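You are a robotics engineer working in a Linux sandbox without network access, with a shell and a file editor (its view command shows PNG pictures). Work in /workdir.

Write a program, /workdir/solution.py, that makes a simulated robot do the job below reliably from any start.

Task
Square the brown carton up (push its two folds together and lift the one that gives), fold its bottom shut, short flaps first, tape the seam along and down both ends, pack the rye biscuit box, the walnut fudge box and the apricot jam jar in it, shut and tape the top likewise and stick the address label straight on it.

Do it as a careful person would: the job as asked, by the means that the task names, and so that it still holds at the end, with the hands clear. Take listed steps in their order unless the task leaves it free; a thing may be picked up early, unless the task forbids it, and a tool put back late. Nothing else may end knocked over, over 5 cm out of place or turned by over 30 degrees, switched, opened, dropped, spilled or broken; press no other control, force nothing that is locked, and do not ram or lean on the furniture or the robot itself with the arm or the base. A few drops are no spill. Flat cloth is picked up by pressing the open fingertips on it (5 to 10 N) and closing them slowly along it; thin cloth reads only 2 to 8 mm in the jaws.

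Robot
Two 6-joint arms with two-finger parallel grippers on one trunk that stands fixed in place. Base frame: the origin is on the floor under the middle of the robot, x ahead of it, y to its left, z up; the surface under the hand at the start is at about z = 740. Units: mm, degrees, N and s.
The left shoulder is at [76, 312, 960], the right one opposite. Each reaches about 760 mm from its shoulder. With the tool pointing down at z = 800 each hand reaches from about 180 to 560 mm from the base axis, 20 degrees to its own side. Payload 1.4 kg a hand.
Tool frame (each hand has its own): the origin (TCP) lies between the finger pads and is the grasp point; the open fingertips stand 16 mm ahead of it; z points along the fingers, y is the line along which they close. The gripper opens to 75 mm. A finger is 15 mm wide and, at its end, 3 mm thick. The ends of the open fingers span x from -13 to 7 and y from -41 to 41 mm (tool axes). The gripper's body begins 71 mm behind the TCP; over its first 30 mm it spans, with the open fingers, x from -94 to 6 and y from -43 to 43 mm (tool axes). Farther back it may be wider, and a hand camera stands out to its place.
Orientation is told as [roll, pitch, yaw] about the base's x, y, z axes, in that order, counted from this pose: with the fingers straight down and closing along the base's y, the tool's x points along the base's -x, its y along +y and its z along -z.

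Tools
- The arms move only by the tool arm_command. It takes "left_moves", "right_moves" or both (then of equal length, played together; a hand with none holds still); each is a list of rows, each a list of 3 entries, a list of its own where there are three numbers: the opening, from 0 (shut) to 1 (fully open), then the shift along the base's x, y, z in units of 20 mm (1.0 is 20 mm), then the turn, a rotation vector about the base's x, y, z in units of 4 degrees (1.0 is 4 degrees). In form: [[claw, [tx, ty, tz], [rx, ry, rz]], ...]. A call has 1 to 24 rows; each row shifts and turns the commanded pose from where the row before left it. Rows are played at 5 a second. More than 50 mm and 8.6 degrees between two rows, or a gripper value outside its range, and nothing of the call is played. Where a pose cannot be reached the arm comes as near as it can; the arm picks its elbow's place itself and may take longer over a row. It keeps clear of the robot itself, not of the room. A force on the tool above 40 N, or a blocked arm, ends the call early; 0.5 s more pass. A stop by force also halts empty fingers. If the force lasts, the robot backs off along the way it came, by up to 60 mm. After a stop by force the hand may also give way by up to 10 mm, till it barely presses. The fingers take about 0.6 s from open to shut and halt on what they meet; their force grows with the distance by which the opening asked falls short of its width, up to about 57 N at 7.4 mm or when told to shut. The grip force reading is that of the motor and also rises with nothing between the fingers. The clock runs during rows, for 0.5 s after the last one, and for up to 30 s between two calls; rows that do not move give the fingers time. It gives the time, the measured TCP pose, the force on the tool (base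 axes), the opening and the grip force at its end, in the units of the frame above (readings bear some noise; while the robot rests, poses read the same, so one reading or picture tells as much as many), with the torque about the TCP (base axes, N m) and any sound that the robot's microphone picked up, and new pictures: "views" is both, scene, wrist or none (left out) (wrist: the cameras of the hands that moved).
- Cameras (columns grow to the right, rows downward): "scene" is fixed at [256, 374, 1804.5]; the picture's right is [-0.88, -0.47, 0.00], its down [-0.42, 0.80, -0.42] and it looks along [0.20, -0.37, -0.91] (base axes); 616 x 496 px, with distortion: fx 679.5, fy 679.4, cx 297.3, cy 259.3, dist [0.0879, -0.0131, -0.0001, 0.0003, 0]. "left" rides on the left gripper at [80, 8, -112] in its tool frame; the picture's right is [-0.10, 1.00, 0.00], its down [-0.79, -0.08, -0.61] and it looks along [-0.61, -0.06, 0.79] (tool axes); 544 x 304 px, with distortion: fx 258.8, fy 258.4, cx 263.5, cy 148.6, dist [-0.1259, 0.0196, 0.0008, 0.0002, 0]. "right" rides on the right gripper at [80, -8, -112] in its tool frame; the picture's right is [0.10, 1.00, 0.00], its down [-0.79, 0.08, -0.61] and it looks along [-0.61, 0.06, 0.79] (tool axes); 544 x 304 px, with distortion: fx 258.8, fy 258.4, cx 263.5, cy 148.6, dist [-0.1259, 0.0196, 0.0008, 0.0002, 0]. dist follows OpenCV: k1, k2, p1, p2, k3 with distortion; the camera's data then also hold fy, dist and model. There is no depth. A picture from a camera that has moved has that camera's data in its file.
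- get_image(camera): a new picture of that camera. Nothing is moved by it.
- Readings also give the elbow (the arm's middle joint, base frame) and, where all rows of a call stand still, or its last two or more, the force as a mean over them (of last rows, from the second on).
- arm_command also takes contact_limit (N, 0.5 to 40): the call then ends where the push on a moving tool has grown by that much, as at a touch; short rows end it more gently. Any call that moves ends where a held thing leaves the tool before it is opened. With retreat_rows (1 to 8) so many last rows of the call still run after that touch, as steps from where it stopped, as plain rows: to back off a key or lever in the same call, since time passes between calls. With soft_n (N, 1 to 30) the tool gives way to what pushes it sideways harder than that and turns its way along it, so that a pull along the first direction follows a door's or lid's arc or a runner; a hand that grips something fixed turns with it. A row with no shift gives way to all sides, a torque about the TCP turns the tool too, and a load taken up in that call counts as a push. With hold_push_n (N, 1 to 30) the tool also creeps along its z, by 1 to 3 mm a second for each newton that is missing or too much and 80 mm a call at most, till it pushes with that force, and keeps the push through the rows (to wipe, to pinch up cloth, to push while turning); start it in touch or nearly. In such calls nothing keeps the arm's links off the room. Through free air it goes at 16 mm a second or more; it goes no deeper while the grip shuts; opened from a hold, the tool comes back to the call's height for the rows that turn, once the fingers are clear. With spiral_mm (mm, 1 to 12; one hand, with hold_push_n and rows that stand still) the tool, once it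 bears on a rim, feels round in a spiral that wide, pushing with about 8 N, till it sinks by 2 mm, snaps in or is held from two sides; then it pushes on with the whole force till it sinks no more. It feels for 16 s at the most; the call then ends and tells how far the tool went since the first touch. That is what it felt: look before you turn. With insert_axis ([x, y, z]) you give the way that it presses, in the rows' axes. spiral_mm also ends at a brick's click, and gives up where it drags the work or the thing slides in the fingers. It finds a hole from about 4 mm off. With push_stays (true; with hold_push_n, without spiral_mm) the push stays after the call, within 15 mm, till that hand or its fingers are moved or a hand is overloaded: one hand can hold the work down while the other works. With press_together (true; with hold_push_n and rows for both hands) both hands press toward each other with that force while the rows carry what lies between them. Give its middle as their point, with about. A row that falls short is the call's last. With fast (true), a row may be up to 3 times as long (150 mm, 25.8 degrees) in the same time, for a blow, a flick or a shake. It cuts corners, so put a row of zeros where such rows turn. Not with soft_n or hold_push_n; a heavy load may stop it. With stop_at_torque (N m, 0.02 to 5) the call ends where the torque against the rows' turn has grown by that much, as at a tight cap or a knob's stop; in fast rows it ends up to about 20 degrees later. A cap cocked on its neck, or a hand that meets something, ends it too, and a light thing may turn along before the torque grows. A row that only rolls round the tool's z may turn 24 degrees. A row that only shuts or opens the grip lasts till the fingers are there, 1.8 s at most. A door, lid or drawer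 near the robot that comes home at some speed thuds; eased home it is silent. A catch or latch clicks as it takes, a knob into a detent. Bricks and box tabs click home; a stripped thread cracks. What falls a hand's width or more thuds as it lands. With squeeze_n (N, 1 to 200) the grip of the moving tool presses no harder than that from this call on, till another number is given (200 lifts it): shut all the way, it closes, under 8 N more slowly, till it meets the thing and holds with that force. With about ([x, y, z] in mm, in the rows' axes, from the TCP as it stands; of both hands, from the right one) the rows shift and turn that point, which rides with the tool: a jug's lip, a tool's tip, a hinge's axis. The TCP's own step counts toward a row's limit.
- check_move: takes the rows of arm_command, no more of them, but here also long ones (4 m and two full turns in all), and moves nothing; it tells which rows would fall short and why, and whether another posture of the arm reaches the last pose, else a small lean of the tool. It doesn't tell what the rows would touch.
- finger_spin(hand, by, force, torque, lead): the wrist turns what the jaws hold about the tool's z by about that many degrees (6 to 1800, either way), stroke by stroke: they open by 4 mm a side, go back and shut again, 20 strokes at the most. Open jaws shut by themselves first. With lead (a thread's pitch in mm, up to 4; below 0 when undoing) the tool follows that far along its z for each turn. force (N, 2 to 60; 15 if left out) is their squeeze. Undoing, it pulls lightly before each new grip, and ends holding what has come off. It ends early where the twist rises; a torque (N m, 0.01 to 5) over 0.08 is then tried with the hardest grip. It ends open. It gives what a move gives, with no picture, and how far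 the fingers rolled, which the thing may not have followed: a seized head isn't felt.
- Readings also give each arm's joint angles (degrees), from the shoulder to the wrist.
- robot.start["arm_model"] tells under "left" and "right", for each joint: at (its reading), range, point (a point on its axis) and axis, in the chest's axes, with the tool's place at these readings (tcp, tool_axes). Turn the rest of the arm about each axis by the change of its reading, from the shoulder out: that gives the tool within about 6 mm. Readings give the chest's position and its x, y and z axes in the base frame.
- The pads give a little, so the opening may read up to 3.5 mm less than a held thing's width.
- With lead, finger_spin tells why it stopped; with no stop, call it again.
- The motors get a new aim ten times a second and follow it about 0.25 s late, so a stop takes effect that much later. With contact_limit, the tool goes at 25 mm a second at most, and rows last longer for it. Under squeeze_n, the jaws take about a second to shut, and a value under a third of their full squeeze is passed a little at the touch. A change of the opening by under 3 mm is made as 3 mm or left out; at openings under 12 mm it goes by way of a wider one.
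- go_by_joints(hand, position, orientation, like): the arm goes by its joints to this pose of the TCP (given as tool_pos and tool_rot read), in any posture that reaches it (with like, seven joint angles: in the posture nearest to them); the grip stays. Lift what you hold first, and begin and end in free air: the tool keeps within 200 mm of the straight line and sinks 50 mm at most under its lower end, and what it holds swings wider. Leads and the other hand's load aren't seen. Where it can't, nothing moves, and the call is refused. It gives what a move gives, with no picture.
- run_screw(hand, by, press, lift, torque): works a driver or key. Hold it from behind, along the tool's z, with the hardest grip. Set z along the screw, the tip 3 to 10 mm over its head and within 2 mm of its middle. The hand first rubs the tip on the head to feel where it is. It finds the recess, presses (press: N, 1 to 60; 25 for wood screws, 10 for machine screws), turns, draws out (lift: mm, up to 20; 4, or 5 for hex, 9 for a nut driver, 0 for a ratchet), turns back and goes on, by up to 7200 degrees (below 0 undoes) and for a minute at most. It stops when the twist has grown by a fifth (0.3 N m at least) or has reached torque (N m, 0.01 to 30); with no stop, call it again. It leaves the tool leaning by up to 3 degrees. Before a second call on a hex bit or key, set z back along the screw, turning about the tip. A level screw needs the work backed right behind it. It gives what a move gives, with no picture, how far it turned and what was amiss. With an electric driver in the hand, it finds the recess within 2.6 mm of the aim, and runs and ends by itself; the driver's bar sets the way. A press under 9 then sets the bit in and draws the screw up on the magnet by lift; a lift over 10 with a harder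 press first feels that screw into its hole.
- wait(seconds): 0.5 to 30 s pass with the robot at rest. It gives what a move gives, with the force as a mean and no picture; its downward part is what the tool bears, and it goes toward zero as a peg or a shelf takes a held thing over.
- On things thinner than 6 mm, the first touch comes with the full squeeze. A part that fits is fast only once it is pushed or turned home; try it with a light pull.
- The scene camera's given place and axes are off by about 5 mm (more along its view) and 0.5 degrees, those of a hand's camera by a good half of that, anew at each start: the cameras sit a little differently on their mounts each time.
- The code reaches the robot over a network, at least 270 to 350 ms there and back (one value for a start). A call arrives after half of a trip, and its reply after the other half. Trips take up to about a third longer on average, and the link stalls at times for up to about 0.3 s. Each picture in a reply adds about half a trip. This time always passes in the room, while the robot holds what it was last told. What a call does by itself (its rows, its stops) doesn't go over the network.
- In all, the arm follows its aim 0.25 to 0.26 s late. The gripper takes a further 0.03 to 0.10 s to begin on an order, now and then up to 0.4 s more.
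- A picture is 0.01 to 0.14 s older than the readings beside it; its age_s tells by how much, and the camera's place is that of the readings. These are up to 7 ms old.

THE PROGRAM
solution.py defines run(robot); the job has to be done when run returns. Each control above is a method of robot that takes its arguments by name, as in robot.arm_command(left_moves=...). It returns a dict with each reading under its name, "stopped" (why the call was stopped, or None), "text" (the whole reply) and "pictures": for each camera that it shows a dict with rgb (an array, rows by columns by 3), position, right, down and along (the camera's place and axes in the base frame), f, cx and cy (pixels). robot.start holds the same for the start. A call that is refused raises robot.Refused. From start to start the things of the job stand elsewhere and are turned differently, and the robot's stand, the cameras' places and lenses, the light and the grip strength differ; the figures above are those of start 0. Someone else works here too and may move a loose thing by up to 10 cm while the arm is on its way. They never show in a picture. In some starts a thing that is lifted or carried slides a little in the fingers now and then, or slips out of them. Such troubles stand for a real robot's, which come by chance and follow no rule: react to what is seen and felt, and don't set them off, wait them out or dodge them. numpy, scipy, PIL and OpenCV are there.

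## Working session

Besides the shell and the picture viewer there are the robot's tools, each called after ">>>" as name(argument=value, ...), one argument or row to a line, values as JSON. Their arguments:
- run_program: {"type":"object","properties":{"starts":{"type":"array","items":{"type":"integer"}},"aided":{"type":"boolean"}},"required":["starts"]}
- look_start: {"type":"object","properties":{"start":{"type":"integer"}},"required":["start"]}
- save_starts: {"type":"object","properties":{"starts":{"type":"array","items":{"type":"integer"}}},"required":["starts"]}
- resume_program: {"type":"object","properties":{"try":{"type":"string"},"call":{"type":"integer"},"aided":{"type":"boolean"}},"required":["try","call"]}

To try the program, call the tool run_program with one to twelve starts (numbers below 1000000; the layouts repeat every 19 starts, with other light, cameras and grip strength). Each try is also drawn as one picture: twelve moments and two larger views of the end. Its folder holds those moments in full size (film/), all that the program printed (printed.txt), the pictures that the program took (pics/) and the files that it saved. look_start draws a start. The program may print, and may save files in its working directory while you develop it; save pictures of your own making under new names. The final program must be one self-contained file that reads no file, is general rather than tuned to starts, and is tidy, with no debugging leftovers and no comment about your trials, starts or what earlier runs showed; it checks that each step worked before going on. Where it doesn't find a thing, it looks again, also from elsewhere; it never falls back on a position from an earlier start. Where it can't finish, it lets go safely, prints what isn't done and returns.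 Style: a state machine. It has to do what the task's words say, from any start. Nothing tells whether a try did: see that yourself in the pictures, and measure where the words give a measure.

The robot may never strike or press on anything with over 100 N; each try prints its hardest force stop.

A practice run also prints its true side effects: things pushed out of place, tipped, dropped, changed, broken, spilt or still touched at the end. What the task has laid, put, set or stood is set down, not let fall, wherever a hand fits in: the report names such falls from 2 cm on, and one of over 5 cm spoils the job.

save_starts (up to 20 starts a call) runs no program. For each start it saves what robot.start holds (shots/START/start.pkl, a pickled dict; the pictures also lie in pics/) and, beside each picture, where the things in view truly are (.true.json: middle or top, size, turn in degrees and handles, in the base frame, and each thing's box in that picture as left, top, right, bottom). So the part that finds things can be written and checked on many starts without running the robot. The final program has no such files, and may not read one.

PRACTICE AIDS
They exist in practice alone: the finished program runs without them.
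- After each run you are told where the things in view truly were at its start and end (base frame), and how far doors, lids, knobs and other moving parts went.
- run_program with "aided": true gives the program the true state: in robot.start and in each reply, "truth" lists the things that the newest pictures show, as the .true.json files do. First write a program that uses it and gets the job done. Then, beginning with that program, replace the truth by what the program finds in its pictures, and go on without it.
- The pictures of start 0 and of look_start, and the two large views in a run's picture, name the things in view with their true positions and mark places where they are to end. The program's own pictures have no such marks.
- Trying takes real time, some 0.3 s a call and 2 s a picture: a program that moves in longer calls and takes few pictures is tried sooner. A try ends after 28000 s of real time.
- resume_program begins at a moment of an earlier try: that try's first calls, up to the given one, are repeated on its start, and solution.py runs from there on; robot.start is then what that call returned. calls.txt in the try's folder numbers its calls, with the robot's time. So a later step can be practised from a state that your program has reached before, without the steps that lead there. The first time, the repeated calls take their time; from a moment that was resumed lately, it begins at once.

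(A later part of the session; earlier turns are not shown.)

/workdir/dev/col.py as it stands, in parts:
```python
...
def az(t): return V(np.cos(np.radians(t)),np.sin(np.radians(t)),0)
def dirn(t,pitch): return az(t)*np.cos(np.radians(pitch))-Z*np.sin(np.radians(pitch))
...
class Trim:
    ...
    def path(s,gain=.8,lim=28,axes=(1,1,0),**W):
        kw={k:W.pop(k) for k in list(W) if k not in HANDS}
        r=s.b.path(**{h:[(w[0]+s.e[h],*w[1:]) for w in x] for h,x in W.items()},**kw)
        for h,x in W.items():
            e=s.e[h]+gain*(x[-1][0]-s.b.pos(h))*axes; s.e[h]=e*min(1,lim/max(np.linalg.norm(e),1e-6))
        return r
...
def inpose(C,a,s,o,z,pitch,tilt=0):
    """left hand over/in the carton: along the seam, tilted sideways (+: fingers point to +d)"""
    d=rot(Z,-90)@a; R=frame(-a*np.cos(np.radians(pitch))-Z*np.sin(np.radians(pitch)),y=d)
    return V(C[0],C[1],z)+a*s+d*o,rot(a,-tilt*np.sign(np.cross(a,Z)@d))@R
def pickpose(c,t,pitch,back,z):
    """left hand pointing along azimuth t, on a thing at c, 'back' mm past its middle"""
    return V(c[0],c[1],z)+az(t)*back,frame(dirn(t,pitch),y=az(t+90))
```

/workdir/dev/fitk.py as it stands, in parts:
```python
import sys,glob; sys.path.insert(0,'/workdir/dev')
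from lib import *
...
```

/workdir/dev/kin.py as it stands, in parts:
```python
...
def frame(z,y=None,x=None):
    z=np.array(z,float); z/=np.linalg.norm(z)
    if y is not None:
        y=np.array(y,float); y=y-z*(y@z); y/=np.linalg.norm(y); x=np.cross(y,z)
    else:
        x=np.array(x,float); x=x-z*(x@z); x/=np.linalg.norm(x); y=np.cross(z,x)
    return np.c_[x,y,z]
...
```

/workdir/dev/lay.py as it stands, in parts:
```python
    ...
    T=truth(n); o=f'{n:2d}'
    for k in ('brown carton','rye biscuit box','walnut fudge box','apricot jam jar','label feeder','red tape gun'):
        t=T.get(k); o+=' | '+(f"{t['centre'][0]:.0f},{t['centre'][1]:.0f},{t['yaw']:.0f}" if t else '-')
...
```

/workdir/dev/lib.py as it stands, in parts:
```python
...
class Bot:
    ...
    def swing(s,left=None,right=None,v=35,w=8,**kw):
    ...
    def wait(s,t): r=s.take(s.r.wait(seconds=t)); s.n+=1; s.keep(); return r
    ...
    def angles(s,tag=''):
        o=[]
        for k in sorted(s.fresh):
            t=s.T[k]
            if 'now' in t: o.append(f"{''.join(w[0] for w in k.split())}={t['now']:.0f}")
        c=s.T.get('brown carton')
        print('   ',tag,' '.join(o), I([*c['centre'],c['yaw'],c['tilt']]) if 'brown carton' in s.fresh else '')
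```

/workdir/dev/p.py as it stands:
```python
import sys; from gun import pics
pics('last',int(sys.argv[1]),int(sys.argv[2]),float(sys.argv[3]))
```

```bash
cd /workdir; cat > solution.py <<'E'
import sys; sys.path.insert(0,'/workdir/dev')
from col import *
def inside(b):
    t=b.T['inside']; return V(*t['top'][:2],848),az(t['yaw'])
def run(robot):
    b=Bot(robot); b.verb=200; h='left'
    def rep(tag,nm):
        b.img(); C,a=inside(b); M=np.c_[a,rot(Z,-90)@a,Z]; t=b.T[nm]; C0=C*[1,1,0]
        print(b.n,tag,'tcp',I((b.pos(h)-C0)@M),'e',I((b.pos(h)-b.cmd[h][0])@M),'F',I(b.F(h)@M),'g %.0f'%b.gap(h),'thing',I((V(*t['centre'])-C0)@M),t['yaw'],t['tilt'],nm in b.fresh,'box',I(C),b.T['inside']['yaw'])
    for nm,L,o,tl in (('rye biscuit box',115,32,12),('walnut fudge box',105,-32,-12)):
        b.img(); C,a=inside(b); t=b.T[nm]; y=t['yaw']+180
        p,R=pickpose(t['centre'],y,80,L/2-15,768)
        b.swing(left=(p+Z*90,R,1)); e=b.cmd[h][0]-b.pos(h); b.mv(h,p+e+Z*40,v=15); e=b.cmd[h][0]-b.pos(h); b.mv(h,p+e,v=10)
        b.jaw(h,0,squeeze_n=30); b.wait(.5); rep('grip',nm); b.by(h,Z*100,v=15); rep('up',nm)
        b.mv(h,V(*p[:2],975),frame(dirn(y,74),y=az(y+90)))
        b.swing(left=inpose(C,a,-5,0,985,72)); rep('over',nm); e=(b.cmd[h][0]-b.pos(h))
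        for s,z,pit,k in ((-5,950,78,0),(-8,900,80,.3),(-12,860,80,.6),(-16,820,80,1),(-16,786,80,1)):
            p,R=inpose(C,a,s,o*k,z,pit,tl*k); b.mv(h,p+e,R,v=10); rep(str(z),nm)
        b.mv(h,g=(b.gap(h)+10)/75,hold=3); rep('open',nm)
        b.path(left=[(p+e,R) for p,R in [inpose(C,a,s,o*k,z,pit,tl*k) for s,z,pit,k in ((-16,820,80,1),(-12,860,80,.6),(-8,900,80,.3),(-5,950,78,0),(-5,985,72,0))]],v=15)
        b.swing(left=(V(330,400,960),D,1)); rep('out',nm); b.angles()
E
```

```text
(no output)
```

>>> resume_program(
  try="069_start7",
  call=289,
  aided=true,
)

```text
start 7: the program ran to its end; ended at 553 s after 54 calls; force stops 0; side effects: none; picture: runs/070_start7/film.png
truly, at the start (base frame, mm): brown carton middle [359.0, 25.0, 742.0], turned -90.0 degrees; rye biscuit box middle [400.0, 240.0, 760.0], turned -90.0 degrees; brown carton inside top [312.0, 25.0, 818.0], turned -90.0 degrees; walnut fudge box middle [305.0, 212.0, 758.0], turned -80.0 degrees; apricot jam jar middle [495.0, 230.0, 765.0], turned -90.0 degrees; address label middle [485.0, -320.0, 815.0], turned -90.0 degrees; brown carton back wall middle [359.0, -125.0, 751.0], turned to 178.0 degrees (shut 90.0, open 0.0); brown carton back bottom flap middle [268.0, -125.0, 751.0], turned to 0.0 degrees (shut 90.0, open 0.0); brown carton back top flap middle [451.0, -125.0, 751.0], turned to 0.0 degrees (shut 90.0, open 0.0); brown carton front bottom flap middle [268.0, 25.0, 742.0], turned to 0.0 degrees (shut 90.0, open 0.0); brown carton left wall middle [359.0, 50.0, 748.0], turned to 2.0 degrees (shut 90.0, open 0.0); brown carton left bottom flap middle [272.0, 50.0, 748.0], turned to 0.0 degrees (shut 90.0, open 0.0); brown carton left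 top flap middle [447.0, 50.0, 748.0], turned to 0.0 degrees (shut 90.0, open 0.0); brown carton front top flap middle [451.0, 25.0, 742.0], turned to 0.0 degrees (shut 90.0, open 0.0); label feeder middle [515.0, -320.0, 777.0], turned -90.0 degrees; red tape gun middle [386.0, -455.0, 769.0], turned 0.0 degrees
truly, at the end (base frame, mm): brown carton middle [384.0, -42.0, 796.0], turned 147.0 degrees; rye biscuit box middle [428.0, 69.0, 767.0], turned 145.0 degrees; brown carton inside top [425.0, 22.0, 748.0], turned 147.0 degrees; walnut fudge box middle [393.0, 6.0, 766.0], turned 145.0 degrees; apricot jam jar middle [495.0, 230.0, 765.0], turned -90.0 degrees; address label middle [485.0, -320.0, 815.0], turned -90.0 degrees; red tape gun middle [421.0, -490.0, 769.0], turned 54.0 degrees; label feeder middle [515.0, -320.0, 777.0], turned -90.0 degrees; brown carton front top flap middle [386.0, -39.0, 887.0], turned to 5.7 degrees (shut 90.0, open 0.0); brown carton right top flap middle [342.0, 77.0, 883.0], turned to -1.3 degrees (shut 90.0, open 0.0); brown carton back top flap middle [473.0, 84.0, 886.0], turned to -0.6 degrees (shut 90.0, open 0.0); brown carton right wall middle [343.0, 76.0, 795.0], turned to 92.4 degrees (shut 90.0, open 0.0); brown carton left top flap middle [515.0, -35.0, 883.0], turned to -1.5 degrees (shut 90.0, open 0.0); brown carton back wall middle [473.0, 83.0, 795.0], turned to 87.6 degrees (shut 90.0, open 0.0); brown carton left wall middle [514.0, -35.0, 795.0], turned to 92.4 degrees (shut 90.0, open 0.0); brown carton right bottom flap middle [374.0, 53.0, 746.0], turned to 89.7 degrees (shut 90.0, open 0.0)
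truly, parts that move: brown carton back wall turns from 90 (shut) to 0 (open) degrees: 178 at the start, 87.6 to 178 on the way, 87.6 at the end; brown carton back bottom flap turns from 90 (shut) to 0 (open) degrees: 0 at the start, 0 to 90 on the way, 89.8 at the end; brown carton back top flap turns from 90 (shut) to 0 (open) degrees: 0 at the start, -0.6 to 1.1 on the way, -0.6 at the end; brown carton front bottom flap turns from 90 (shut) to 0 (open) degrees: 0 at the start, 0 to 89.7 on the way, 89.7 at the end; brown carton left wall turns from 90 (shut) to 0 (open) degrees: 2 at the start, 2 to 92.4 on the way, 92.4 at the end; brown carton left bottom flap turns from 90 (shut) to 0 (open) degrees: 0 at the start, 0 to 89.7 on the way, 89.7 at the end; brown carton left top flap turns from 90 (shut) to 0 (open) degrees: 0 at the start, -1.7 to 1.3 on the way, -1.5 at the end; brown carton front top flap turns from 90 (shut) to 0 (open) degrees: 0 at the start, 0 to 7.1 on the way, 5.7 at the end
7 grip tcp (157,225,767) e (2,1,4) F (-2,0,3) g 55 thing (139,186,761) -90.0 2 True box (429,10,848) 151.0
9 up tcp (158,225,864) e (3,1,1) F (-2,1,-2) g 54 thing (143,183,855) -93.0 3 True box (429,10,848) 151.0
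12 over tcp (-4,1,988) e (1,1,3) F (7,2,-4) g 54 thing (37,11,967) 148.0 8 True box (429,10,848) 151.0
14 950 tcp (-4,-1,948) e (2,0,1) F (-6,-1,0) g 54 thing (37,9,935) 148.0 3 True box (429,10,848) 151.0
16 900 tcp (-6,8,899) e (3,-1,2) F (-4,0,0) g 54 thing (35,18,888) 148.0 3 True box (429,10,848) 151.0
18 860 tcp (-11,17,862) e (2,-1,5) F (0,-1,0) g 54 thing (30,28,852) 148.0 7 True box (429,10,848) 151.0
20 820 tcp (-14,27,822) e (4,-1,5) F (5,1,1) g 54 thing (27,39,813) 147.0 11 True box (430,13,848) 151.0
22 786 tcp (-18,28,788) e (2,0,5) F (3,-1,3) g 54 thing (23,38,780) 147.0 11 True box (427,15,848) 150.0
24 open tcp (-18,22,786) e (3,0,3) F (-5,-1,1) g 64 thing (23,37,767) 146.0 0 True box (430,20,848) 151.0
27 out tcp (283,275,963) e (4,1,3) F (-2,3,1) g 75 thing (23,38,767) 145.0 0 True box (428,21,848) 149.0
     btf=-1 bw=88 ftf=7 ltf=-2 lw=92 rbf=90 rtf=-1 rw=92 (389,-45,796,149,90)
34 grip tcp (231,130,768) e (3,2,3) F (-2,0,0) g 53 thing (209,99,759) -80.0 3 True box (428,21,848) 149.0
36 up tcp (231,130,867) e (3,2,2) F (-3,2,-2) g 52 thing (211,96,855) -83.0 5 True box (428,21,848) 149.0
39 over tcp (-3,2,986) e (2,2,1) F (5,1,-4) g 52 thing (33,13,967) 146.0 10 True box (428,21,848) 149.0
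41 950 tcp (-6,0,950) e (2,3,1) F (4,0,-2) g 52 thing (32,10,935) 146.0 4 True box (428,21,848) 149.0
43 900 tcp (-8,-10,901) e (2,2,2) F (-3,-1,-1) g 52 thing (29,-1,887) 145.0 4 True box (428,21,848) 149.0
45 860 tcp (-14,-19,863) e (0,2,4) F (1,0,1) g 52 thing (24,-11,849) 146.0 7 True box (428,21,848) 149.0
47 820 tcp (-17,-32,822) e (2,3,3) F (5,0,0) g 52 thing (21,-23,808) 146.0 12 True box (428,21,848) 149.0
49 786 tcp (-18,-34,792) e (3,0,7) F (0,-1,6) g 52 thing (20,-27,780) 146.0 13 True box (426,21,848) 148.0
51 open tcp (-19,-36,791) e (2,-2,6) F (-2,-1,5) g 62 thing (19,-31,765) 146.0 0 True box (426,22,848) 148.0
54 out tcp (289,265,963) e (3,0,3) F (-1,4,2) g 75 thing (18,-31,766) 145.0 0 True box (425,22,848) 147.0
     btf=-1 bw=88 ftf=6 ltf=-2 lw=92 rbf=90 rtf=-1 rw=92 (384,-42,796,147,90)
```

```bash
cd /workdir; cat $(ls -d runs/* | tail -1)/printed.txt; python3 dev/p.py 12 4 .7
```

```text
7 grip tcp (157,225,767) e (2,1,4) F (-2,0,3) g 55 thing (139,186,761) -90.0 2 True box (429,10,848) 151.0
9 up tcp (158,225,864) e (3,1,1) F (-2,1,-2) g 54 thing (143,183,855) -93.0 3 True box (429,10,848) 151.0
12 over tcp (-4,1,988) e (1,1,3) F (7,2,-4) g 54 thing (37,11,967) 148.0 8 True box (429,10,848) 151.0
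14 950 tcp (-4,-1,948) e (2,0,1) F (-6,-1,0) g 54 thing (37,9,935) 148.0 3 True box (429,10,848) 151.0
16 900 tcp (-6,8,899) e (3,-1,2) F (-4,0,0) g 54 thing (35,18,888) 148.0 3 True box (429,10,848) 151.0
18 860 tcp (-11,17,862) e (2,-1,5) F (0,-1,0) g 54 thing (30,28,852) 148.0 7 True box (429,10,848) 151.0
20 820 tcp (-14,27,822) e (4,-1,5) F (5,1,1) g 54 thing (27,39,813) 147.0 11 True box (430,13,848) 151.0
22 786 tcp (-18,28,788) e (2,0,5) F (3,-1,3) g 54 thing (23,38,780) 147.0 11 True box (427,15,848) 150.0
24 open tcp (-18,22,786) e (3,0,3) F (-5,-1,1) g 64 thing (23,37,767) 146.0 0 True box (430,20,848) 151.0
27 out tcp (283,275,963) e (4,1,3) F (-2,3,1) g 75 thing (23,38,767) 145.0 0 True box (428,21,848) 149.0
     btf=-1 bw=88 ftf=7 ltf=-2 lw=92 rbf=90 rtf=-1 rw=92 (389,-45,796,149,90)
34 grip tcp (231,130,768) e (3,2,3) F (-2,0,0) g 53 thing (209,99,759) -80.0 3 True box (428,21,848) 149.0
36 up tcp (231,130,867) e (3,2,2) F (-3,2,-2) g 52 thing (211,96,855) -83.0 5 True box (428,21,848) 149.0
39 over tcp (-3,2,986) e (2,2,1) F (5,1,-4) g 52 thing (33,13,967) 146.0 10 True box (428,21,848) 149.0
41 950 tcp (-6,0,950) e (2,3,1) F (4,0,-2) g 52 thing (32,10,935) 146.0 4 True box (428,21,848) 149.0
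43 900 tcp (-8,-10,901) e (2,2,2) F (-3,-1,-1) g 52 thing (29,-1,887) 145.0 4 True box (428,21,848) 149.0
45 860 tcp (-14,-19,863) e (0,2,4) F (1,0,1) g 52 thing (24,-11,849) 146.0 7 True box (428,21,848) 149.0
47 820 tcp (-17,-32,822) e (2,3,3) F (5,0,0) g 52 thing (21,-23,808) 146.0 12 True box (428,21,848) 149.0
49 786 tcp (-18,-34,792) e (3,0,7) F (0,-1,6) g 52 thing (20,-27,780) 146.0 13 True box (426,21,848) 148.0
51 open tcp (-19,-36,791) e (2,-2,6) F (-2,-1,5) g 62 thing (19,-31,765) 146.0 0 True box (426,22,848) 148.0
54 out tcp (289,265,963) e (3,0,3) F (-1,4,2) g 75 thing (18,-31,766) 145.0 0 True box (425,22,848) 147.0
     btf=-1 bw=88 ftf=6 ltf=-2 lw=92 rbf=90 rtf=-1 rw=92 (384,-42,796,147,90)
```

View /workdir/v/a.png

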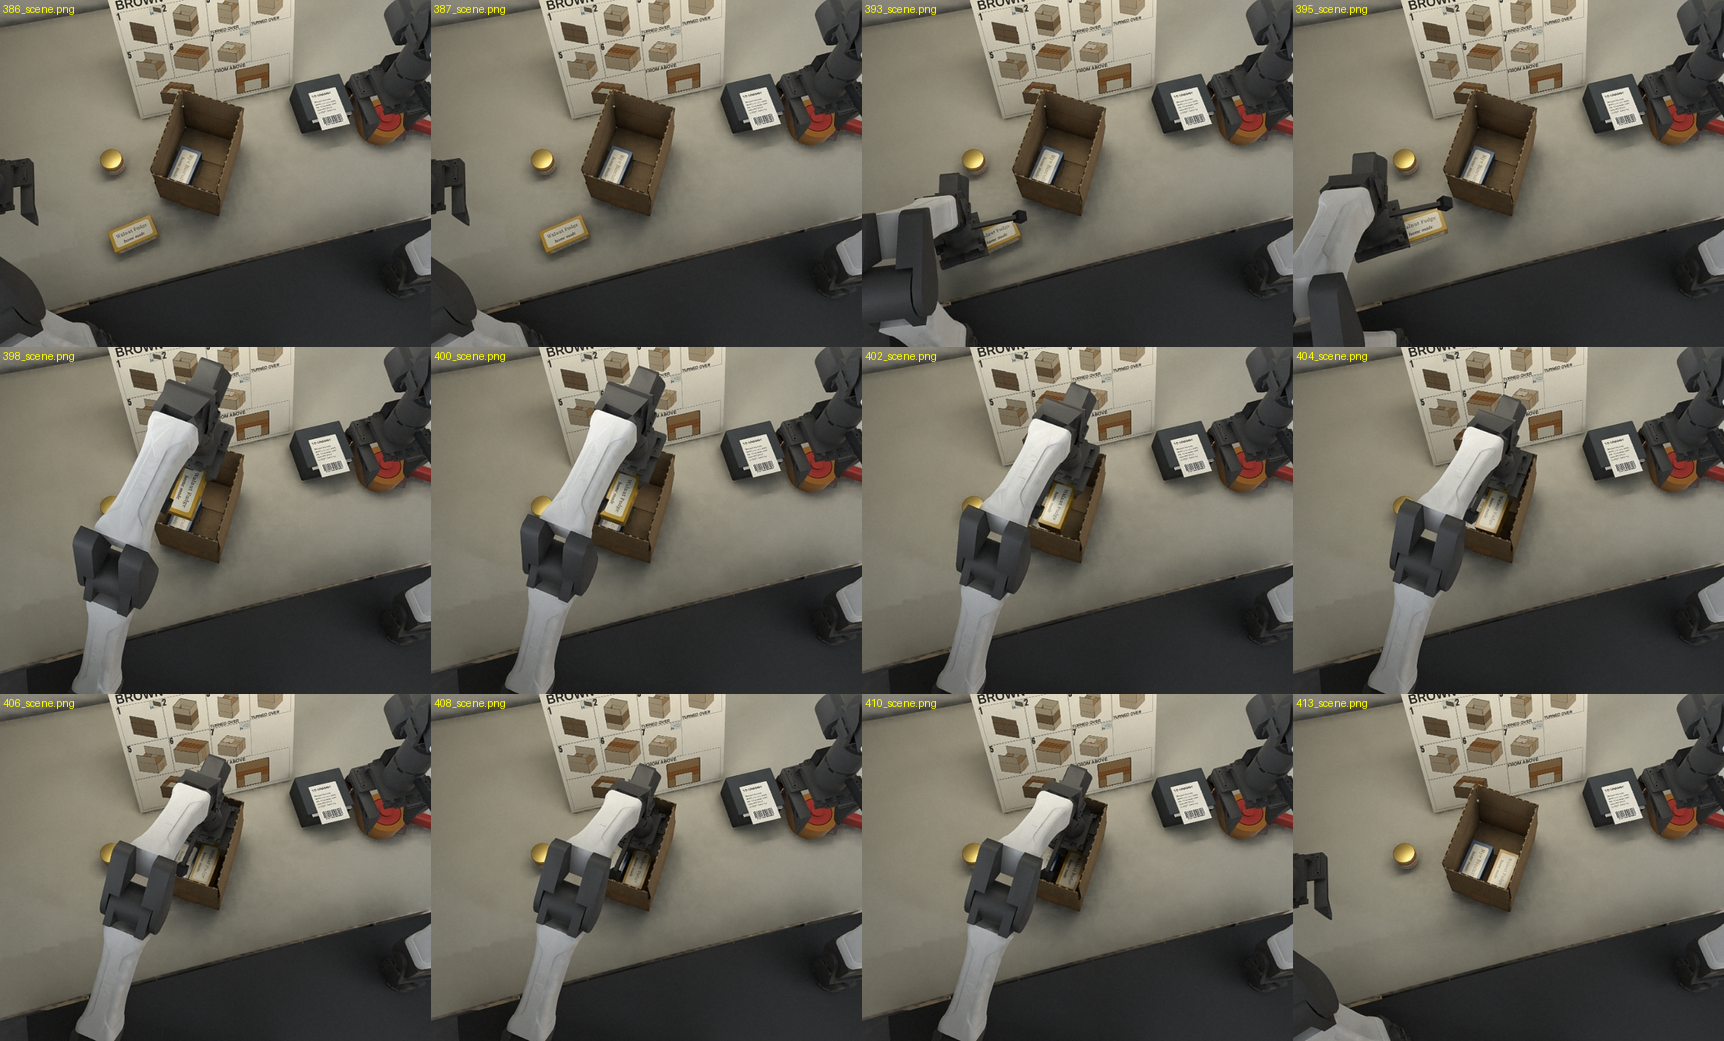

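```bash
cd /workdir; python3 - <<'E'
s=open('solution.py').read()
s=s[:s.index("    for nm,L,o,tl")]+'''    nm='apricot jam jar'; b.img(); C,a=inside(b); t=b.T[nm]; y=-10; P=52
    p,R=pickpose(t['centre'],y,P,-5,772)
    b.swing(left=(p+Z*90,R,1)); e=b.cmd[h][0]-b.pos(h); b.mv(h,p+e+Z*50,v=15); e=b.cmd[h][0]-b.pos(h); b.mv(h,p+e,v=10)
    b.jaw(h,0,squeeze_n=30); b.wait(.5); rep('grip',nm); b.by(h,Z*200,v=15); rep('up',nm)
    b.swing(left=inpose(C,a,-30,0,975,P)); rep('over',nm); e=(b.cmd[h][0]-b.pos(h))
    W=((-35,910),(-45,870),(-58,835),(-62,810),(-62,782))
    for s,z in W:
        p,R=inpose(C,a,s,0,z,P); b.mv(h,p+e,R,v=10); rep(str(z),nm)
    b.mv(h,g=(b.gap(h)+12)/75,hold=3); rep('open',nm)
    b.path(left=[(p+e,R) for p,R in [inpose(C,a,s,0,z,P) for s,z in W[::-1]+((-30,975),)]],v=15)
    b.swing(left=(V(330,400,960),D,1)); rep('out',nm); b.angles()
'''
open('solution.py','w').write(s)
E
tail -2 runs/070_start7/calls.txt
```

```text
342 552.4 s arm_command
343 552.8 s get_image
```

>>> resume_program(
  try="070_start7",
  call=342,
  aided=true,
)

```text
start 7: the program ran to its end; ended at 558 s after 5 calls; force stops 3, the hardest at 49 N; side effects: parcel left top is still touched; parcel back top is still touched; picture: runs/071_start7/film.png
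truly, at the start (base frame, mm): brown carton middle [359.0, 25.0, 742.0], turned -90.0 degrees; rye biscuit box middle [400.0, 240.0, 760.0], turned -90.0 degrees; brown carton inside top [312.0, 25.0, 818.0], turned -90.0 degrees; walnut fudge box middle [305.0, 212.0, 758.0], turned -80.0 degrees; apricot jam jar middle [495.0, 230.0, 765.0], turned -90.0 degrees; address label middle [485.0, -320.0, 815.0], turned -90.0 degrees; brown carton back wall middle [359.0, -125.0, 751.0], turned to 178.0 degrees (shut 90.0, open 0.0); brown carton back bottom flap middle [268.0, -125.0, 751.0], turned to 0.0 degrees (shut 90.0, open 0.0); brown carton back top flap middle [451.0, -125.0, 751.0], turned to 0.0 degrees (shut 90.0, open 0.0); brown carton front bottom flap middle [268.0, 25.0, 742.0], turned to 0.0 degrees (shut 90.0, open 0.0); brown carton left wall middle [359.0, 50.0, 748.0], turned to 2.0 degrees (shut 90.0, open 0.0); brown carton left bottom flap middle [272.0, 50.0, 748.0], turned to 0.0 degrees (shut 90.0, open 0.0); brown carton left top flap middle [447.0, 50.0, 748.0], turned to 0.0 degrees (shut 90.0, open 0.0); brown carton front top flap middle [451.0, 25.0, 742.0], turned to 0.0 degrees (shut 90.0, open 0.0); label feeder middle [515.0, -320.0, 777.0], turned -90.0 degrees; red tape gun middle [386.0, -455.0, 769.0], turned 0.0 degrees
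truly, at the end (base frame, mm): brown carton middle [547.0, 36.0, 813.0], turned -124.0 degrees; rye biscuit box middle [391.0, 238.0, 760.0], turned -95.0 degrees; brown carton inside top [478.0, 72.0, 768.0], turned -124.0 degrees; walnut fudge box middle [304.0, 214.0, 758.0], turned -80.0 degrees; apricot jam jar middle [496.0, 231.0, 765.0], turned -90.0 degrees; address label middle [485.0, -320.0, 815.0], turned -90.0 degrees; brown carton left top flap middle [553.0, 179.0, 879.0], turned to -2.1 degrees (shut 90.0, open 0.0); brown carton left wall middle [541.0, 164.0, 793.0], turned to 92.3 degrees (shut 90.0, open 0.0); brown carton left bottom flap middle [513.0, 127.0, 752.0], turned to 89.7 degrees (shut 90.0, open 0.0); brown carton back top flap middle [442.0, 136.0, 902.0], turned to 13.2 degrees (shut 90.0, open 0.0); brown carton back wall middle [424.0, 127.0, 814.0], turned to 87.7 degrees (shut 90.0, open 0.0); brown carton front top flap middle [554.0, 52.0, 902.0], turned to 7.2 degrees (shut 90.0, open 0.0); brown carton back bottom flap middle [449.0, 98.0, 761.0], turned to 90.0 degrees (shut 90.0, open 0.0); brown carton front bottom flap middle [509.0, 49.0, 761.0], turned to 89.6 degrees (shut 90.0, open 0.0); brown carton right bottom flap middle [446.0, 21.0, 777.0], turned to 89.7 degrees (shut 90.0, open 0.0); brown carton right top flap middle [440.0, 12.0, 919.0], turned to -0.9 degrees (shut 90.0, open 0.0)
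truly, parts that move: brown carton back wall turns from 90 (shut) to 0 (open) degrees: 178 at the start, 87.6 to 178 on the way, 87.7 at the end; brown carton back bottom flap turns from 90 (shut) to 0 (open) degrees: 0 at the start, 0 to 90.1 on the way, 90 at the end; brown carton back top flap turns from 90 (shut) to 0 (open) degrees: 0 at the start, -1.4 to 15.4 on the way, 13.2 at the end; brown carton front bottom flap turns from 90 (shut) to 0 (open) degrees: 0 at the start, 0 to 89.7 on the way, 89.6 at the end; brown carton left wall turns from 90 (shut) to 0 (open) degrees: 2 at the start, 2 to 92.4 on the way, 92.3 at the end; brown carton left bottom flap turns from 90 (shut) to 0 (open) degrees: 0 at the start, 0 to 89.7 on the way, 89.7 at the end; brown carton left top flap turns from 90 (shut) to 0 (open) degrees: 0 at the start, -3.3 to 2.5 on the way, -2.1 at the end; brown carton front top flap turns from 90 (shut) to 0 (open) degrees: 0 at the start, 0 to 9.3 on the way, 7.2 at the end
  [2] note ['hardest press of base, trunk or arm so far: 45 N']
  [3] note ['hardest press of base, trunk or arm so far: 45 N']
  [4] note ['hardest press of base, trunk or arm so far: 45 N', 'stopped in row 6 (left hand): the force on the tool passed its limit at 49 N (the readings are from after the stop); the commanded pose is now the measured one']
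[4] STOP stopped in row 6 (left hand): the force on the tool passed its limit at 49 N (the readings are from after the stop); the commanded pose is now the mea |l (539,209,858) e(0,0,0) F(-2,0,3) g75 |r (329,-326,1000) e(0,0,0) F(1,-1,-1) g75
```

```bash
cd /workdir; python3 dev/p.py 6 3 .7
```

```text
(no output)
```

View /workdir/v/a.png

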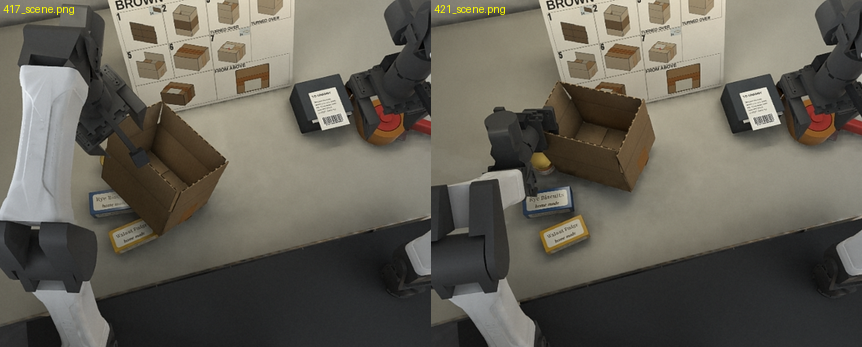

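```bash
cd /workdir; for r in 069 070 071; do echo $r; sed -n '286,300p' runs/${r}_start7/calls.txt; tail -2 runs/${r}_start7/calls.txt; done; ls runs/071_start7 runs/071_start7/pics | tail -20; head -c 600 runs/071_start7/printed.txt
```

```text
069
286 457.4 s get_image
287 459.8 s arm_command
288 461.5 s arm_command
289 464.8 s arm_command
290 465.2 s get_image
291 465.7 s get_image
290 465.2 s get_image
291 465.7 s get_image
070
286 457.4 s get_image
287 459.8 s arm_command
288 461.5 s arm_command
289 464.8 s arm_command
290 465.1 s get_image
291 468.6 s arm_command
292 470.3 s arm_command
293 472.2 s arm_command
294 474.9 s arm_command
295 476.2 s wait
296 476.5 s get_image
297 479.0 s arm_command
298 479.4 s get_image
299 481.2 s arm_command
300 485.2 s arm_command
342 552.4 s arm_command
343 552.8 s get_image
071
286 457.4 s get_image
287 459.8 s arm_command
288 461.5 s arm_command
289 464.8 s arm_command
290 465.1 s get_image
291 468.6 s arm_command
292 470.3 s arm_command
293 472.2 s arm_command
294 474.9 s arm_command
295 476.2 s wait
296 476.5 s get_image
297 478.4 s arm_command
298 478.7 s get_image
299 480.6 s arm_command
300 484.7 s arm_command
346 557.8 s arm_command
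347 558.1 s get_image
runs/071_start7:
calls.txt
film
film.png
log.jsonl
pics
printed.txt
solution.py

runs/071_start7/pics:
417_scene.json
417_scene.png
421_scene.json
421_scene.png
  [2] note ['hardest press of base, trunk or arm so far: 45 N']
  [3] note ['hardest press of base, trunk or arm so far: 45 N']
  [4] note ['hardest press of base, trunk or arm so far: 45 N', 'stopped in row 6 (left hand): the force on the tool passed its limit at 49 N (the readings are from after the stop); the commanded pose is now the measured one']
[4] STOP stopped in row 6 (left hand): the force on the tool passed its limit at 49 N (the readings are from after the stop); the commanded pose is now the mea |l (539,209,858) e(0,0,0) F(-2,0,3) g75 |r (329,-326,1000) e(0,0,0) F(1,-1,-1) g75
```

```bash
cd /workdir; cat > solution.py <<'E'
import sys; sys.path.insert(0,'/workdir/dev')
from col import *
def inside(b):
    t=b.T['inside']; return V(*t['top'][:2],848),az(t['yaw'])
def run(robot):
    b=Bot(robot); b.verb=300; h='left'; b.strict=False
    def rep(tag,nm):
        b.img(); C,a=inside(b); M=np.c_[a,rot(Z,-90)@a,Z]; t=b.T[nm]; C0=C*[1,1,0]
        print(b.n,tag,'tcp',I((b.pos(h)-C0)@M),'e',I((b.pos(h)-b.cmd[h][0])@M),'F',I(b.F(h)@M),'g %.0f'%b.gap(h),'thing',I((V(*t['centre'])-C0)@M),t['yaw'],t['tilt'],nm in b.fresh,'box',I(C),b.T['inside']['yaw'])
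    for nm,L,o,tl in (('rye biscuit box',115,27,12),('walnut fudge box',105,-37,-12),('apricot jam jar',20,0,0)):
        for k in range(3):
            b.img(); C,a=inside(b); t=b.T[nm]; y=t['yaw']+180 if tl else -10; P=80 if tl else 52
            p,R=pickpose(t['centre'],y,P,L/2-15,768 if tl else 772)
            b.swing(left=(p+Z*90,R,1)); e=b.cmd[h][0]-b.pos(h); b.mv(h,p+e+Z*40,v=15); e=b.cmd[h][0]-b.pos(h); b.mv(h,p+e,v=10)
            b.jaw(h,0,squeeze_n=30); b.by(h,Z*100,v=15)
            if b.gap(h)>40 and not b.last['stopped']: break
            print('lost',b.last['text'][-400:]); b.jaw(h,1); b.swing(left=(V(330,400,960),D,1))
        b.mv(h,V(*p[:2],975),frame(dirn(y,min(P,74)),y=az(y+90)))
        W=((-5,985,72,0),(-5,950,78,0),(-8,900,80,.3),(-12,860,80,.6),(-16,820,80,1),(-16,784,80,1)) if tl else [(s,z,P,0) for s,z in ((-30,975),(-35,910),(-45,870),(-58,835),(-62,810),(-62,782))]
        W=[inpose(C,a,s,o*k,z,pit,tl*k) for s,z,pit,k in W]
        b.swing(left=W[0]); e=(b.cmd[h][0]-b.pos(h)); W=[(p+e,R) for p,R in W]
        if tl: b.path(left=W,v=12)
        else:
            for w in W: b.go(left=w,v=10); rep('',nm)
        b.mv(h,g=(b.gap(h)+10)/75,hold=3); rep('open',nm)
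        b.path(left=W[::-1],v=15)
        b.swing(left=(V(330,400,960),D,1)); rep('out',nm); b.angles()
    b.wait(.5)
E
```

```text
(no output)
```

>>> resume_program(
  try="069_start7",
  call=289,
  aided=true,
)

```text
start 7: the program ran to its end; ended at 572 s after 54 calls; force stops 3, the hardest at 50 N; side effects: none; picture: runs/072_start7/film.png
truly, at the start (base frame, mm): brown carton middle [359.0, 25.0, 742.0], turned -90.0 degrees; rye biscuit box middle [400.0, 240.0, 760.0], turned -90.0 degrees; brown carton inside top [312.0, 25.0, 818.0], turned -90.0 degrees; walnut fudge box middle [305.0, 212.0, 758.0], turned -80.0 degrees; apricot jam jar middle [495.0, 230.0, 765.0], turned -90.0 degrees; address label middle [485.0, -320.0, 815.0], turned -90.0 degrees; brown carton back wall middle [359.0, -125.0, 751.0], turned to 178.0 degrees (shut 90.0, open 0.0); brown carton back bottom flap middle [268.0, -125.0, 751.0], turned to 0.0 degrees (shut 90.0, open 0.0); brown carton back top flap middle [451.0, -125.0, 751.0], turned to 0.0 degrees (shut 90.0, open 0.0); brown carton front bottom flap middle [268.0, 25.0, 742.0], turned to 0.0 degrees (shut 90.0, open 0.0); brown carton left wall middle [359.0, 50.0, 748.0], turned to 2.0 degrees (shut 90.0, open 0.0); brown carton left bottom flap middle [272.0, 50.0, 748.0], turned to 0.0 degrees (shut 90.0, open 0.0); brown carton left top flap middle [447.0, 50.0, 748.0], turned to 0.0 degrees (shut 90.0, open 0.0); brown carton front top flap middle [451.0, 25.0, 742.0], turned to 0.0 degrees (shut 90.0, open 0.0); label feeder middle [515.0, -320.0, 777.0], turned -90.0 degrees; red tape gun middle [386.0, -455.0, 769.0], turned 0.0 degrees
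truly, at the end (base frame, mm): brown carton middle [439.0, 219.0, 795.0], turned 162.0 degrees; rye biscuit box middle [450.0, 340.0, 767.0], turned 159.0 degrees; brown carton inside top [463.0, 292.0, 748.0], turned 162.0 degrees; walnut fudge box middle [430.0, 270.0, 765.0], turned 161.0 degrees; apricot jam jar middle [466.0, 320.0, 811.0], turned -98.0 degrees; address label middle [485.0, -320.0, 815.0], turned -90.0 degrees; brown carton right top flap middle [368.0, 323.0, 882.0], turned to -0.9 degrees (shut 90.0, open 0.0); brown carton back top flap middle [493.0, 364.0, 886.0], turned to -1.3 degrees (shut 90.0, open 0.0); brown carton right wall middle [369.0, 323.0, 795.0], turned to 92.4 degrees (shut 90.0, open 0.0); brown carton front top flap middle [440.0, 223.0, 886.0], turned to 5.7 degrees (shut 90.0, open 0.0); brown carton back wall middle [493.0, 363.0, 795.0], turned to 87.6 degrees (shut 90.0, open 0.0); brown carton right bottom flap middle [405.0, 309.0, 746.0], turned to 89.7 degrees (shut 90.0, open 0.0); brown carton back bottom flap middle [481.0, 327.0, 742.0], turned to 89.9 degrees (shut 90.0, open 0.0); brown carton left top flap middle [564.0, 260.0, 882.0], turned to -1.3 degrees (shut 90.0, open 0.0); brown carton front bottom flap middle [451.0, 255.0, 742.0], turned to 89.9 degrees (shut 90.0, open 0.0); red tape gun middle [421.0, -490.0, 769.0], turned 54.0 degrees
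truly, parts that move: brown carton back wall turns from 90 (shut) to 0 (open) degrees: 178 at the start, 87.6 to 178 on the way, 87.6 at the end; brown carton back bottom flap turns from 90 (shut) to 0 (open) degrees: 0 at the start, 0 to 90 on the way, 89.9 at the end; brown carton back top flap turns from 90 (shut) to 0 (open) degrees: 0 at the start, -1.3 to 1.1 on the way, -1.3 at the end; brown carton front bottom flap turns from 90 (shut) to 0 (open) degrees: 0 at the start, 0 to 89.9 on the way, 89.9 at the end; brown carton left wall turns from 90 (shut) to 0 (open) degrees: 2 at the start, 2 to 92.4 on the way, 92.4 at the end; brown carton left bottom flap turns from 90 (shut) to 0 (open) degrees: 0 at the start, 0 to 89.7 on the way, 89.7 at the end; brown carton left top flap turns from 90 (shut) to 0 (open) degrees: 0 at the start, -1.5 to 1.3 on the way, -1.3 at the end; brown carton front top flap turns from 90 (shut) to 0 (open) degrees: 0 at the start, 0 to 7.1 on the way, 5.7 at the end
11 open tcp (-18,21,785) e (3,1,4) F (3,0,2) g 64 thing (22,38,767) 146.0 0 True box (428,17,848) 151.0
14 out tcp (280,285,961) e (4,2,1) F (1,-1,0) g 75 thing (22,38,767) 145.0 0 True box (428,17,848) 150.0
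     btf=-0 bw=88 fbf=90 ftf=7 ltf=-2 lw=92 rtf=-2 rw=92 (389,-49,796,150,90)
25 open tcp (-21,-37,788) e (1,-2,7) F (-1,-1,5) g 62 thing (18,-32,766) 145.0 0 True box (423,17,848) 147.0
28 out tcp (289,272,961) e (3,2,1) F (-2,2,1) g 75 thing (18,-32,766) 146.0 0 True box (423,17,848) 147.0
     btf=-0 bw=88 fbf=90 ftf=6 ltf=-2 lw=92 rtf=-1 rw=92 (382,-47,796,147,90)
38  tcp (-30,0,975) e (4,3,0) F (3,0,-3) g 54 thing (-33,8,965) -114.0 1 True box (423,17,848) 147.0
40  tcp (-34,0,912) e (6,2,2) F (-1,0,0) g 54 thing (-36,8,902) -114.0 1 True box (423,17,848) 147.0
42  tcp (-38,0,879) e (11,2,10) F (2,0,25) g 54 thing (-41,7,873) -114.0 2 True box (423,17,848) 147.0
44  tcp (-22,6,843) e (22,5,8) F (6,-1,32) g 54 thing (-23,15,839) -114.0 6 True box (437,5,848) 145.0
  [45] note ['stopped in row 3 (left hand): the force on the tool passed its limit at 47 N (the readings are from after the stop); the commanded pose is now the measured one']
46  tcp (-2,10,836) e (0,0,0) F (3,-2,18) g 54 thing (-3,18,830) -114.0 11 True box (437,5,848) 145.0
  [47] note ['stopped in row 4 (left hand): the force on the tool passed its limit at 50 N (the readings are from after the stop); the commanded pose is now the measured one']
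48  tcp (6,13,830) e (0,0,0) F (3,-2,20) g 54 thing (6,20,825) -114.0 13 True box (437,5,848) 145.0
50 open tcp (7,13,830) e (1,0,0) F (1,-1,20) g 64 thing (7,23,811) -114.0 4 True box (437,5,848) 145.0
  [51] note ['stopped in row 3 (left hand): the force on the tool passed its limit at 49 N (the readings are from after the stop); the commanded pose is now the measured one']
53 out tcp (148,58,953) e (-11,-4,-7) F (-2,2,1) g 75 thing (6,28,811) -98.0 4 True box (463,292,848) 162.0
     bbf=90 btf=-1 bw=88 fbf=90 ftf=6 ltf=-1 rbf=90 rtf=-1 rw=92 (439,219,795,162,90)
```

```bash
cd /workdir; r=$(ls -d runs/* | tail -1); tail -1 $r/calls.txt; head -c 1500 $r/printed.txt; python3 dev/p.py 6 3 .7
```

```text
343 571.6 s wait
11 open tcp (-18,21,785) e (3,1,4) F (3,0,2) g 64 thing (22,38,767) 146.0 0 True box (428,17,848) 151.0
14 out tcp (280,285,961) e (4,2,1) F (1,-1,0) g 75 thing (22,38,767) 145.0 0 True box (428,17,848) 150.0
     btf=-0 bw=88 fbf=90 ftf=7 ltf=-2 lw=92 rtf=-2 rw=92 (389,-49,796,150,90)
25 open tcp (-21,-37,788) e (1,-2,7) F (-1,-1,5) g 62 thing (18,-32,766) 145.0 0 True box (423,17,848) 147.0
28 out tcp (289,272,961) e (3,2,1) F (-2,2,1) g 75 thing (18,-32,766) 146.0 0 True box (423,17,848) 147.0
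     btf=-0 bw=88 fbf=90 ftf=6 ltf=-2 lw=92 rtf=-1 rw=92 (382,-47,796,147,90)
38  tcp (-30,0,975) e (4,3,0) F (3,0,-3) g 54 thing (-33,8,965) -114.0 1 True box (423,17,848) 147.0
40  tcp (-34,0,912) e (6,2,2) F (-1,0,0) g 54 thing (-36,8,902) -114.0 1 True box (423,17,848) 147.0
42  tcp (-38,0,879) e (11,2,10) F (2,0,25) g 54 thing (-41,7,873) -114.0 2 True box (423,17,848) 147.0
44  tcp (-22,6,843) e (22,5,8) F (6,-1,32) g 54 thing (-23,15,839) -114.0 6 True box (437,5,848) 145.0
  [45] note ['stopped in row 3 (left hand): the force on the tool passed its limit at 47 N (the readings are from after the stop); the commanded pose is now the measured one']
46  tcp (-2,10,836) e (0,0,0) F (3,-2,18) g 54 thing (-3,18,830) -114.0 11 True box (437,5,848) 145.0
  [47] note ['stopped in row 4 (left hand): the force on the tool passed its limit at 50 N (the readings are from after the stop); the commanded pose is now the measured one']
48  tcp (6,13,830) e (0,0,0) F (3,-2,20) g 54 thing (6,20,
```

View /workdir/v/a.png

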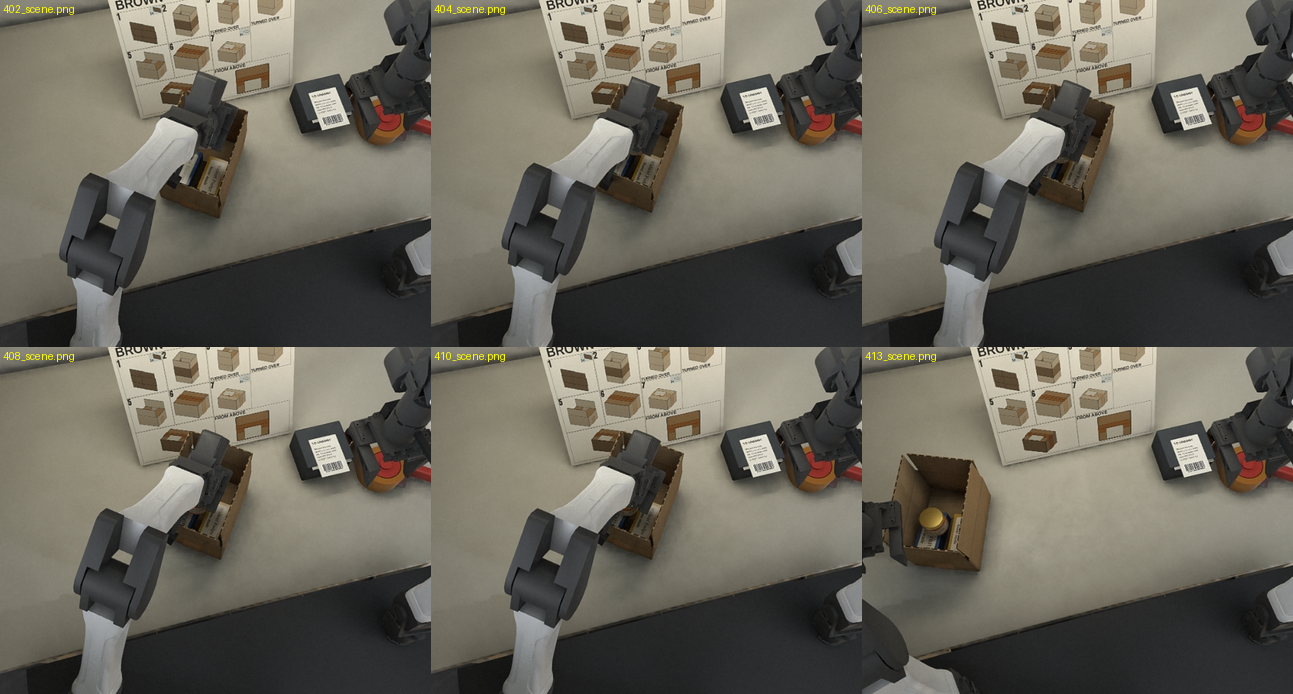

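```bash
cd /workdir; python3 - <<'E'
s=open('solution.py').read()
s=s.replace("(('rye biscuit box',115,27,12),('walnut fudge box',105,-37,-12),('apricot jam jar',20,0,0))","(('apricot jam jar',20,-6,0),)").replace("[(s,z,P,0) for s,z in ((-30,975),(-35,910),(-45,870),(-58,835),(-62,810),(-62,782))]","((-40,975,60,1),(-42,930,60,1),(-62,905,60,1),(-64,860,59,1),(-64,820,55,1),(-64,781,53,1))").replace("else 52","else 54").replace("b.strict=False","print(b.T['rye biscuit box']['centre'],b.T['walnut fudge box']['centre'])")
open('solution.py','w').write(s)
E
sed -n '314,318p' runs/072_start7/calls.txt
```

```text
314 524.4 s get_image
315 528.9 s arm_command
316 532.6 s arm_command
317 533.0 s get_image
318 533.5 s get_image
```

>>> resume_program(
  try="072_start7",
  call=316,
  aided=true,
)

```text
start 7: the program ran to its end; ended at 575 s after 26 calls; force stops 0; side effects: none; picture: runs/073_start7/film.png
truly, at the start (base frame, mm): brown carton middle [359.0, 25.0, 742.0], turned -90.0 degrees; rye biscuit box middle [400.0, 240.0, 760.0], turned -90.0 degrees; brown carton inside top [312.0, 25.0, 818.0], turned -90.0 degrees; walnut fudge box middle [305.0, 212.0, 758.0], turned -80.0 degrees; apricot jam jar middle [495.0, 230.0, 765.0], turned -90.0 degrees; address label middle [485.0, -320.0, 815.0], turned -90.0 degrees; brown carton back wall middle [359.0, -125.0, 751.0], turned to 178.0 degrees (shut 90.0, open 0.0); brown carton back bottom flap middle [268.0, -125.0, 751.0], turned to 0.0 degrees (shut 90.0, open 0.0); brown carton back top flap middle [451.0, -125.0, 751.0], turned to 0.0 degrees (shut 90.0, open 0.0); brown carton front bottom flap middle [268.0, 25.0, 742.0], turned to 0.0 degrees (shut 90.0, open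 0.0); brown carton left wall middle [359.0, 50.0, 748.0], turned to 2.0 degrees (shut 90.0, open 0.0); brown carton left bottom flap middle [272.0, 50.0, 748.0], turned to 0.0 degrees (shut 90.0, open 0.0); brown carton left top flap middle [447.0, 50.0, 748.0], turned to 0.0 degrees (shut 90.0, open 0.0); brown carton front top flap middle [451.0, 25.0, 742.0], turned to 0.0 degrees (shut 90.0, open 0.0); label feeder middle [515.0, -320.0, 777.0], turned -90.0 degrees; red tape gun middle [386.0, -455.0, 769.0], turned 0.0 degrees
truly, at the end (base frame, mm): brown carton middle [386.0, -44.0, 795.0], turned 145.0 degrees; rye biscuit box middle [435.0, 64.0, 767.0], turned 141.0 degrees; brown carton inside top [431.0, 18.0, 748.0], turned 145.0 degrees; walnut fudge box middle [398.0, 4.0, 766.0], turned 143.0 degrees; apricot jam jar middle [481.0, -16.0, 772.0], turned -114.0 degrees; address label middle [485.0, -320.0, 815.0], turned -90.0 degrees; red tape gun middle [421.0, -490.0, 769.0], turned 54.0 degrees; label feeder middle [515.0, -320.0, 777.0], turned -90.0 degrees; brown carton front top flap middle [389.0, -41.0, 887.0], turned to 5.6 degrees (shut 90.0, open 0.0); brown carton right top flap middle [350.0, 76.0, 883.0], turned to -1.4 degrees (shut 90.0, open 0.0); brown carton back top flap middle [481.0, 78.0, 886.0], turned to -0.1 degrees (shut 90.0, open 0.0); brown carton right wall middle [351.0, 76.0, 795.0], turned to 92.4 degrees (shut 90.0, open 0.0); brown carton left top flap middle [518.0, -43.0, 883.0], turned to -1.4 degrees (shut 90.0, open 0.0); brown carton back wall middle [481.0, 77.0, 795.0], turned to 87.6 degrees (shut 90.0, open 0.0); brown carton left wall middle [517.0, -42.0, 795.0], turned to 92.4 degrees (shut 90.0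, open 0.0); brown carton right bottom flap middle [381.0, 52.0, 746.0], turned to 89.7 degrees (shut 90.0, open 0.0)
truly, parts that move: brown carton back wall turns from 90 (shut) to 0 (open) degrees: 178 at the start, 87.6 to 178 on the way, 87.6 at the end; brown carton back bottom flap turns from 90 (shut) to 0 (open) degrees: 0 at the start, 0 to 90 on the way, 89.8 at the end; brown carton back top flap turns from 90 (shut) to 0 (open) degrees: 0 at the start, -0.1 to 1.1 on the way, -0.1 at the end; brown carton front bottom flap turns from 90 (shut) to 0 (open) degrees: 0 at the start, 0 to 89.7 on the way, 89.7 at the end; brown carton left wall turns from 90 (shut) to 0 (open) degrees: 2 at the start, 2 to 92.4 on the way, 92.4 at the end; brown carton left bottom flap turns from 90 (shut) to 0 (open) degrees: 0 at the start, 0 to 89.7 on the way, 89.7 at the end; brown carton left top flap turns from 90 (shut) to 0 (open) degrees: 0 at the start, -11.2 to 1.3 on the way, -1.4 at the end; brown carton front top flap turns from 90 (shut) to 0 (open) degrees: 0 at the start, 0 to 7.1 on the way, 5.6 at the end
[426.0, 63.0, 767.0] [392.0, 2.0, 766.0]
10  tcp (-40,-6,975) e (0,2,1) F (5,1,-4) g 53 thing (-42,3,967) -114.0 7 True box (423,17,848) 147.0
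12  tcp (-38,-8,929) e (4,0,0) F (-4,0,-1) g 53 thing (-41,1,920) -114.0 7 True box (423,17,848) 147.0
14  tcp (-59,-7,905) e (3,1,1) F (4,1,-2) g 53 thing (-62,0,897) -114.0 7 True box (423,17,848) 147.0
16  tcp (-62,-7,861) e (2,0,2) F (-3,-1,-1) g 53 thing (-63,0,851) -114.0 6 True box (423,17,848) 147.0
18  tcp (-66,-10,830) e (-9,0,10) F (-2,0,4) g 53 thing (-60,1,816) -113.0 2 True box (431,17,848) 145.0
20  tcp (-59,-9,784) e (0,1,3) F (1,0,1) g 53 thing (-61,0,776) -114.0 1 True box (430,18,848) 145.0
22 open tcp (-59,-10,784) e (0,0,3) F (3,1,2) g 64 thing (-61,1,772) -114.0 0 True box (430,18,848) 145.0
25 out tcp (300,256,960) e (-2,1,0) F (-2,0,1) g 75 thing (-60,1,772) -114.0 0 True box (431,18,848) 145.0
     btf=-0 bw=88 ftf=6 ltf=-1 lw=92 rbf=90 rtf=-1 rw=92 (386,-44,795,145,90)
```

```bash
cd /workdir; r=$(ls -d runs/* | tail -1); tail -1 $r/calls.txt; python3 dev/p.py 3 3 .8
```

```text
342 574.6 s wait
```

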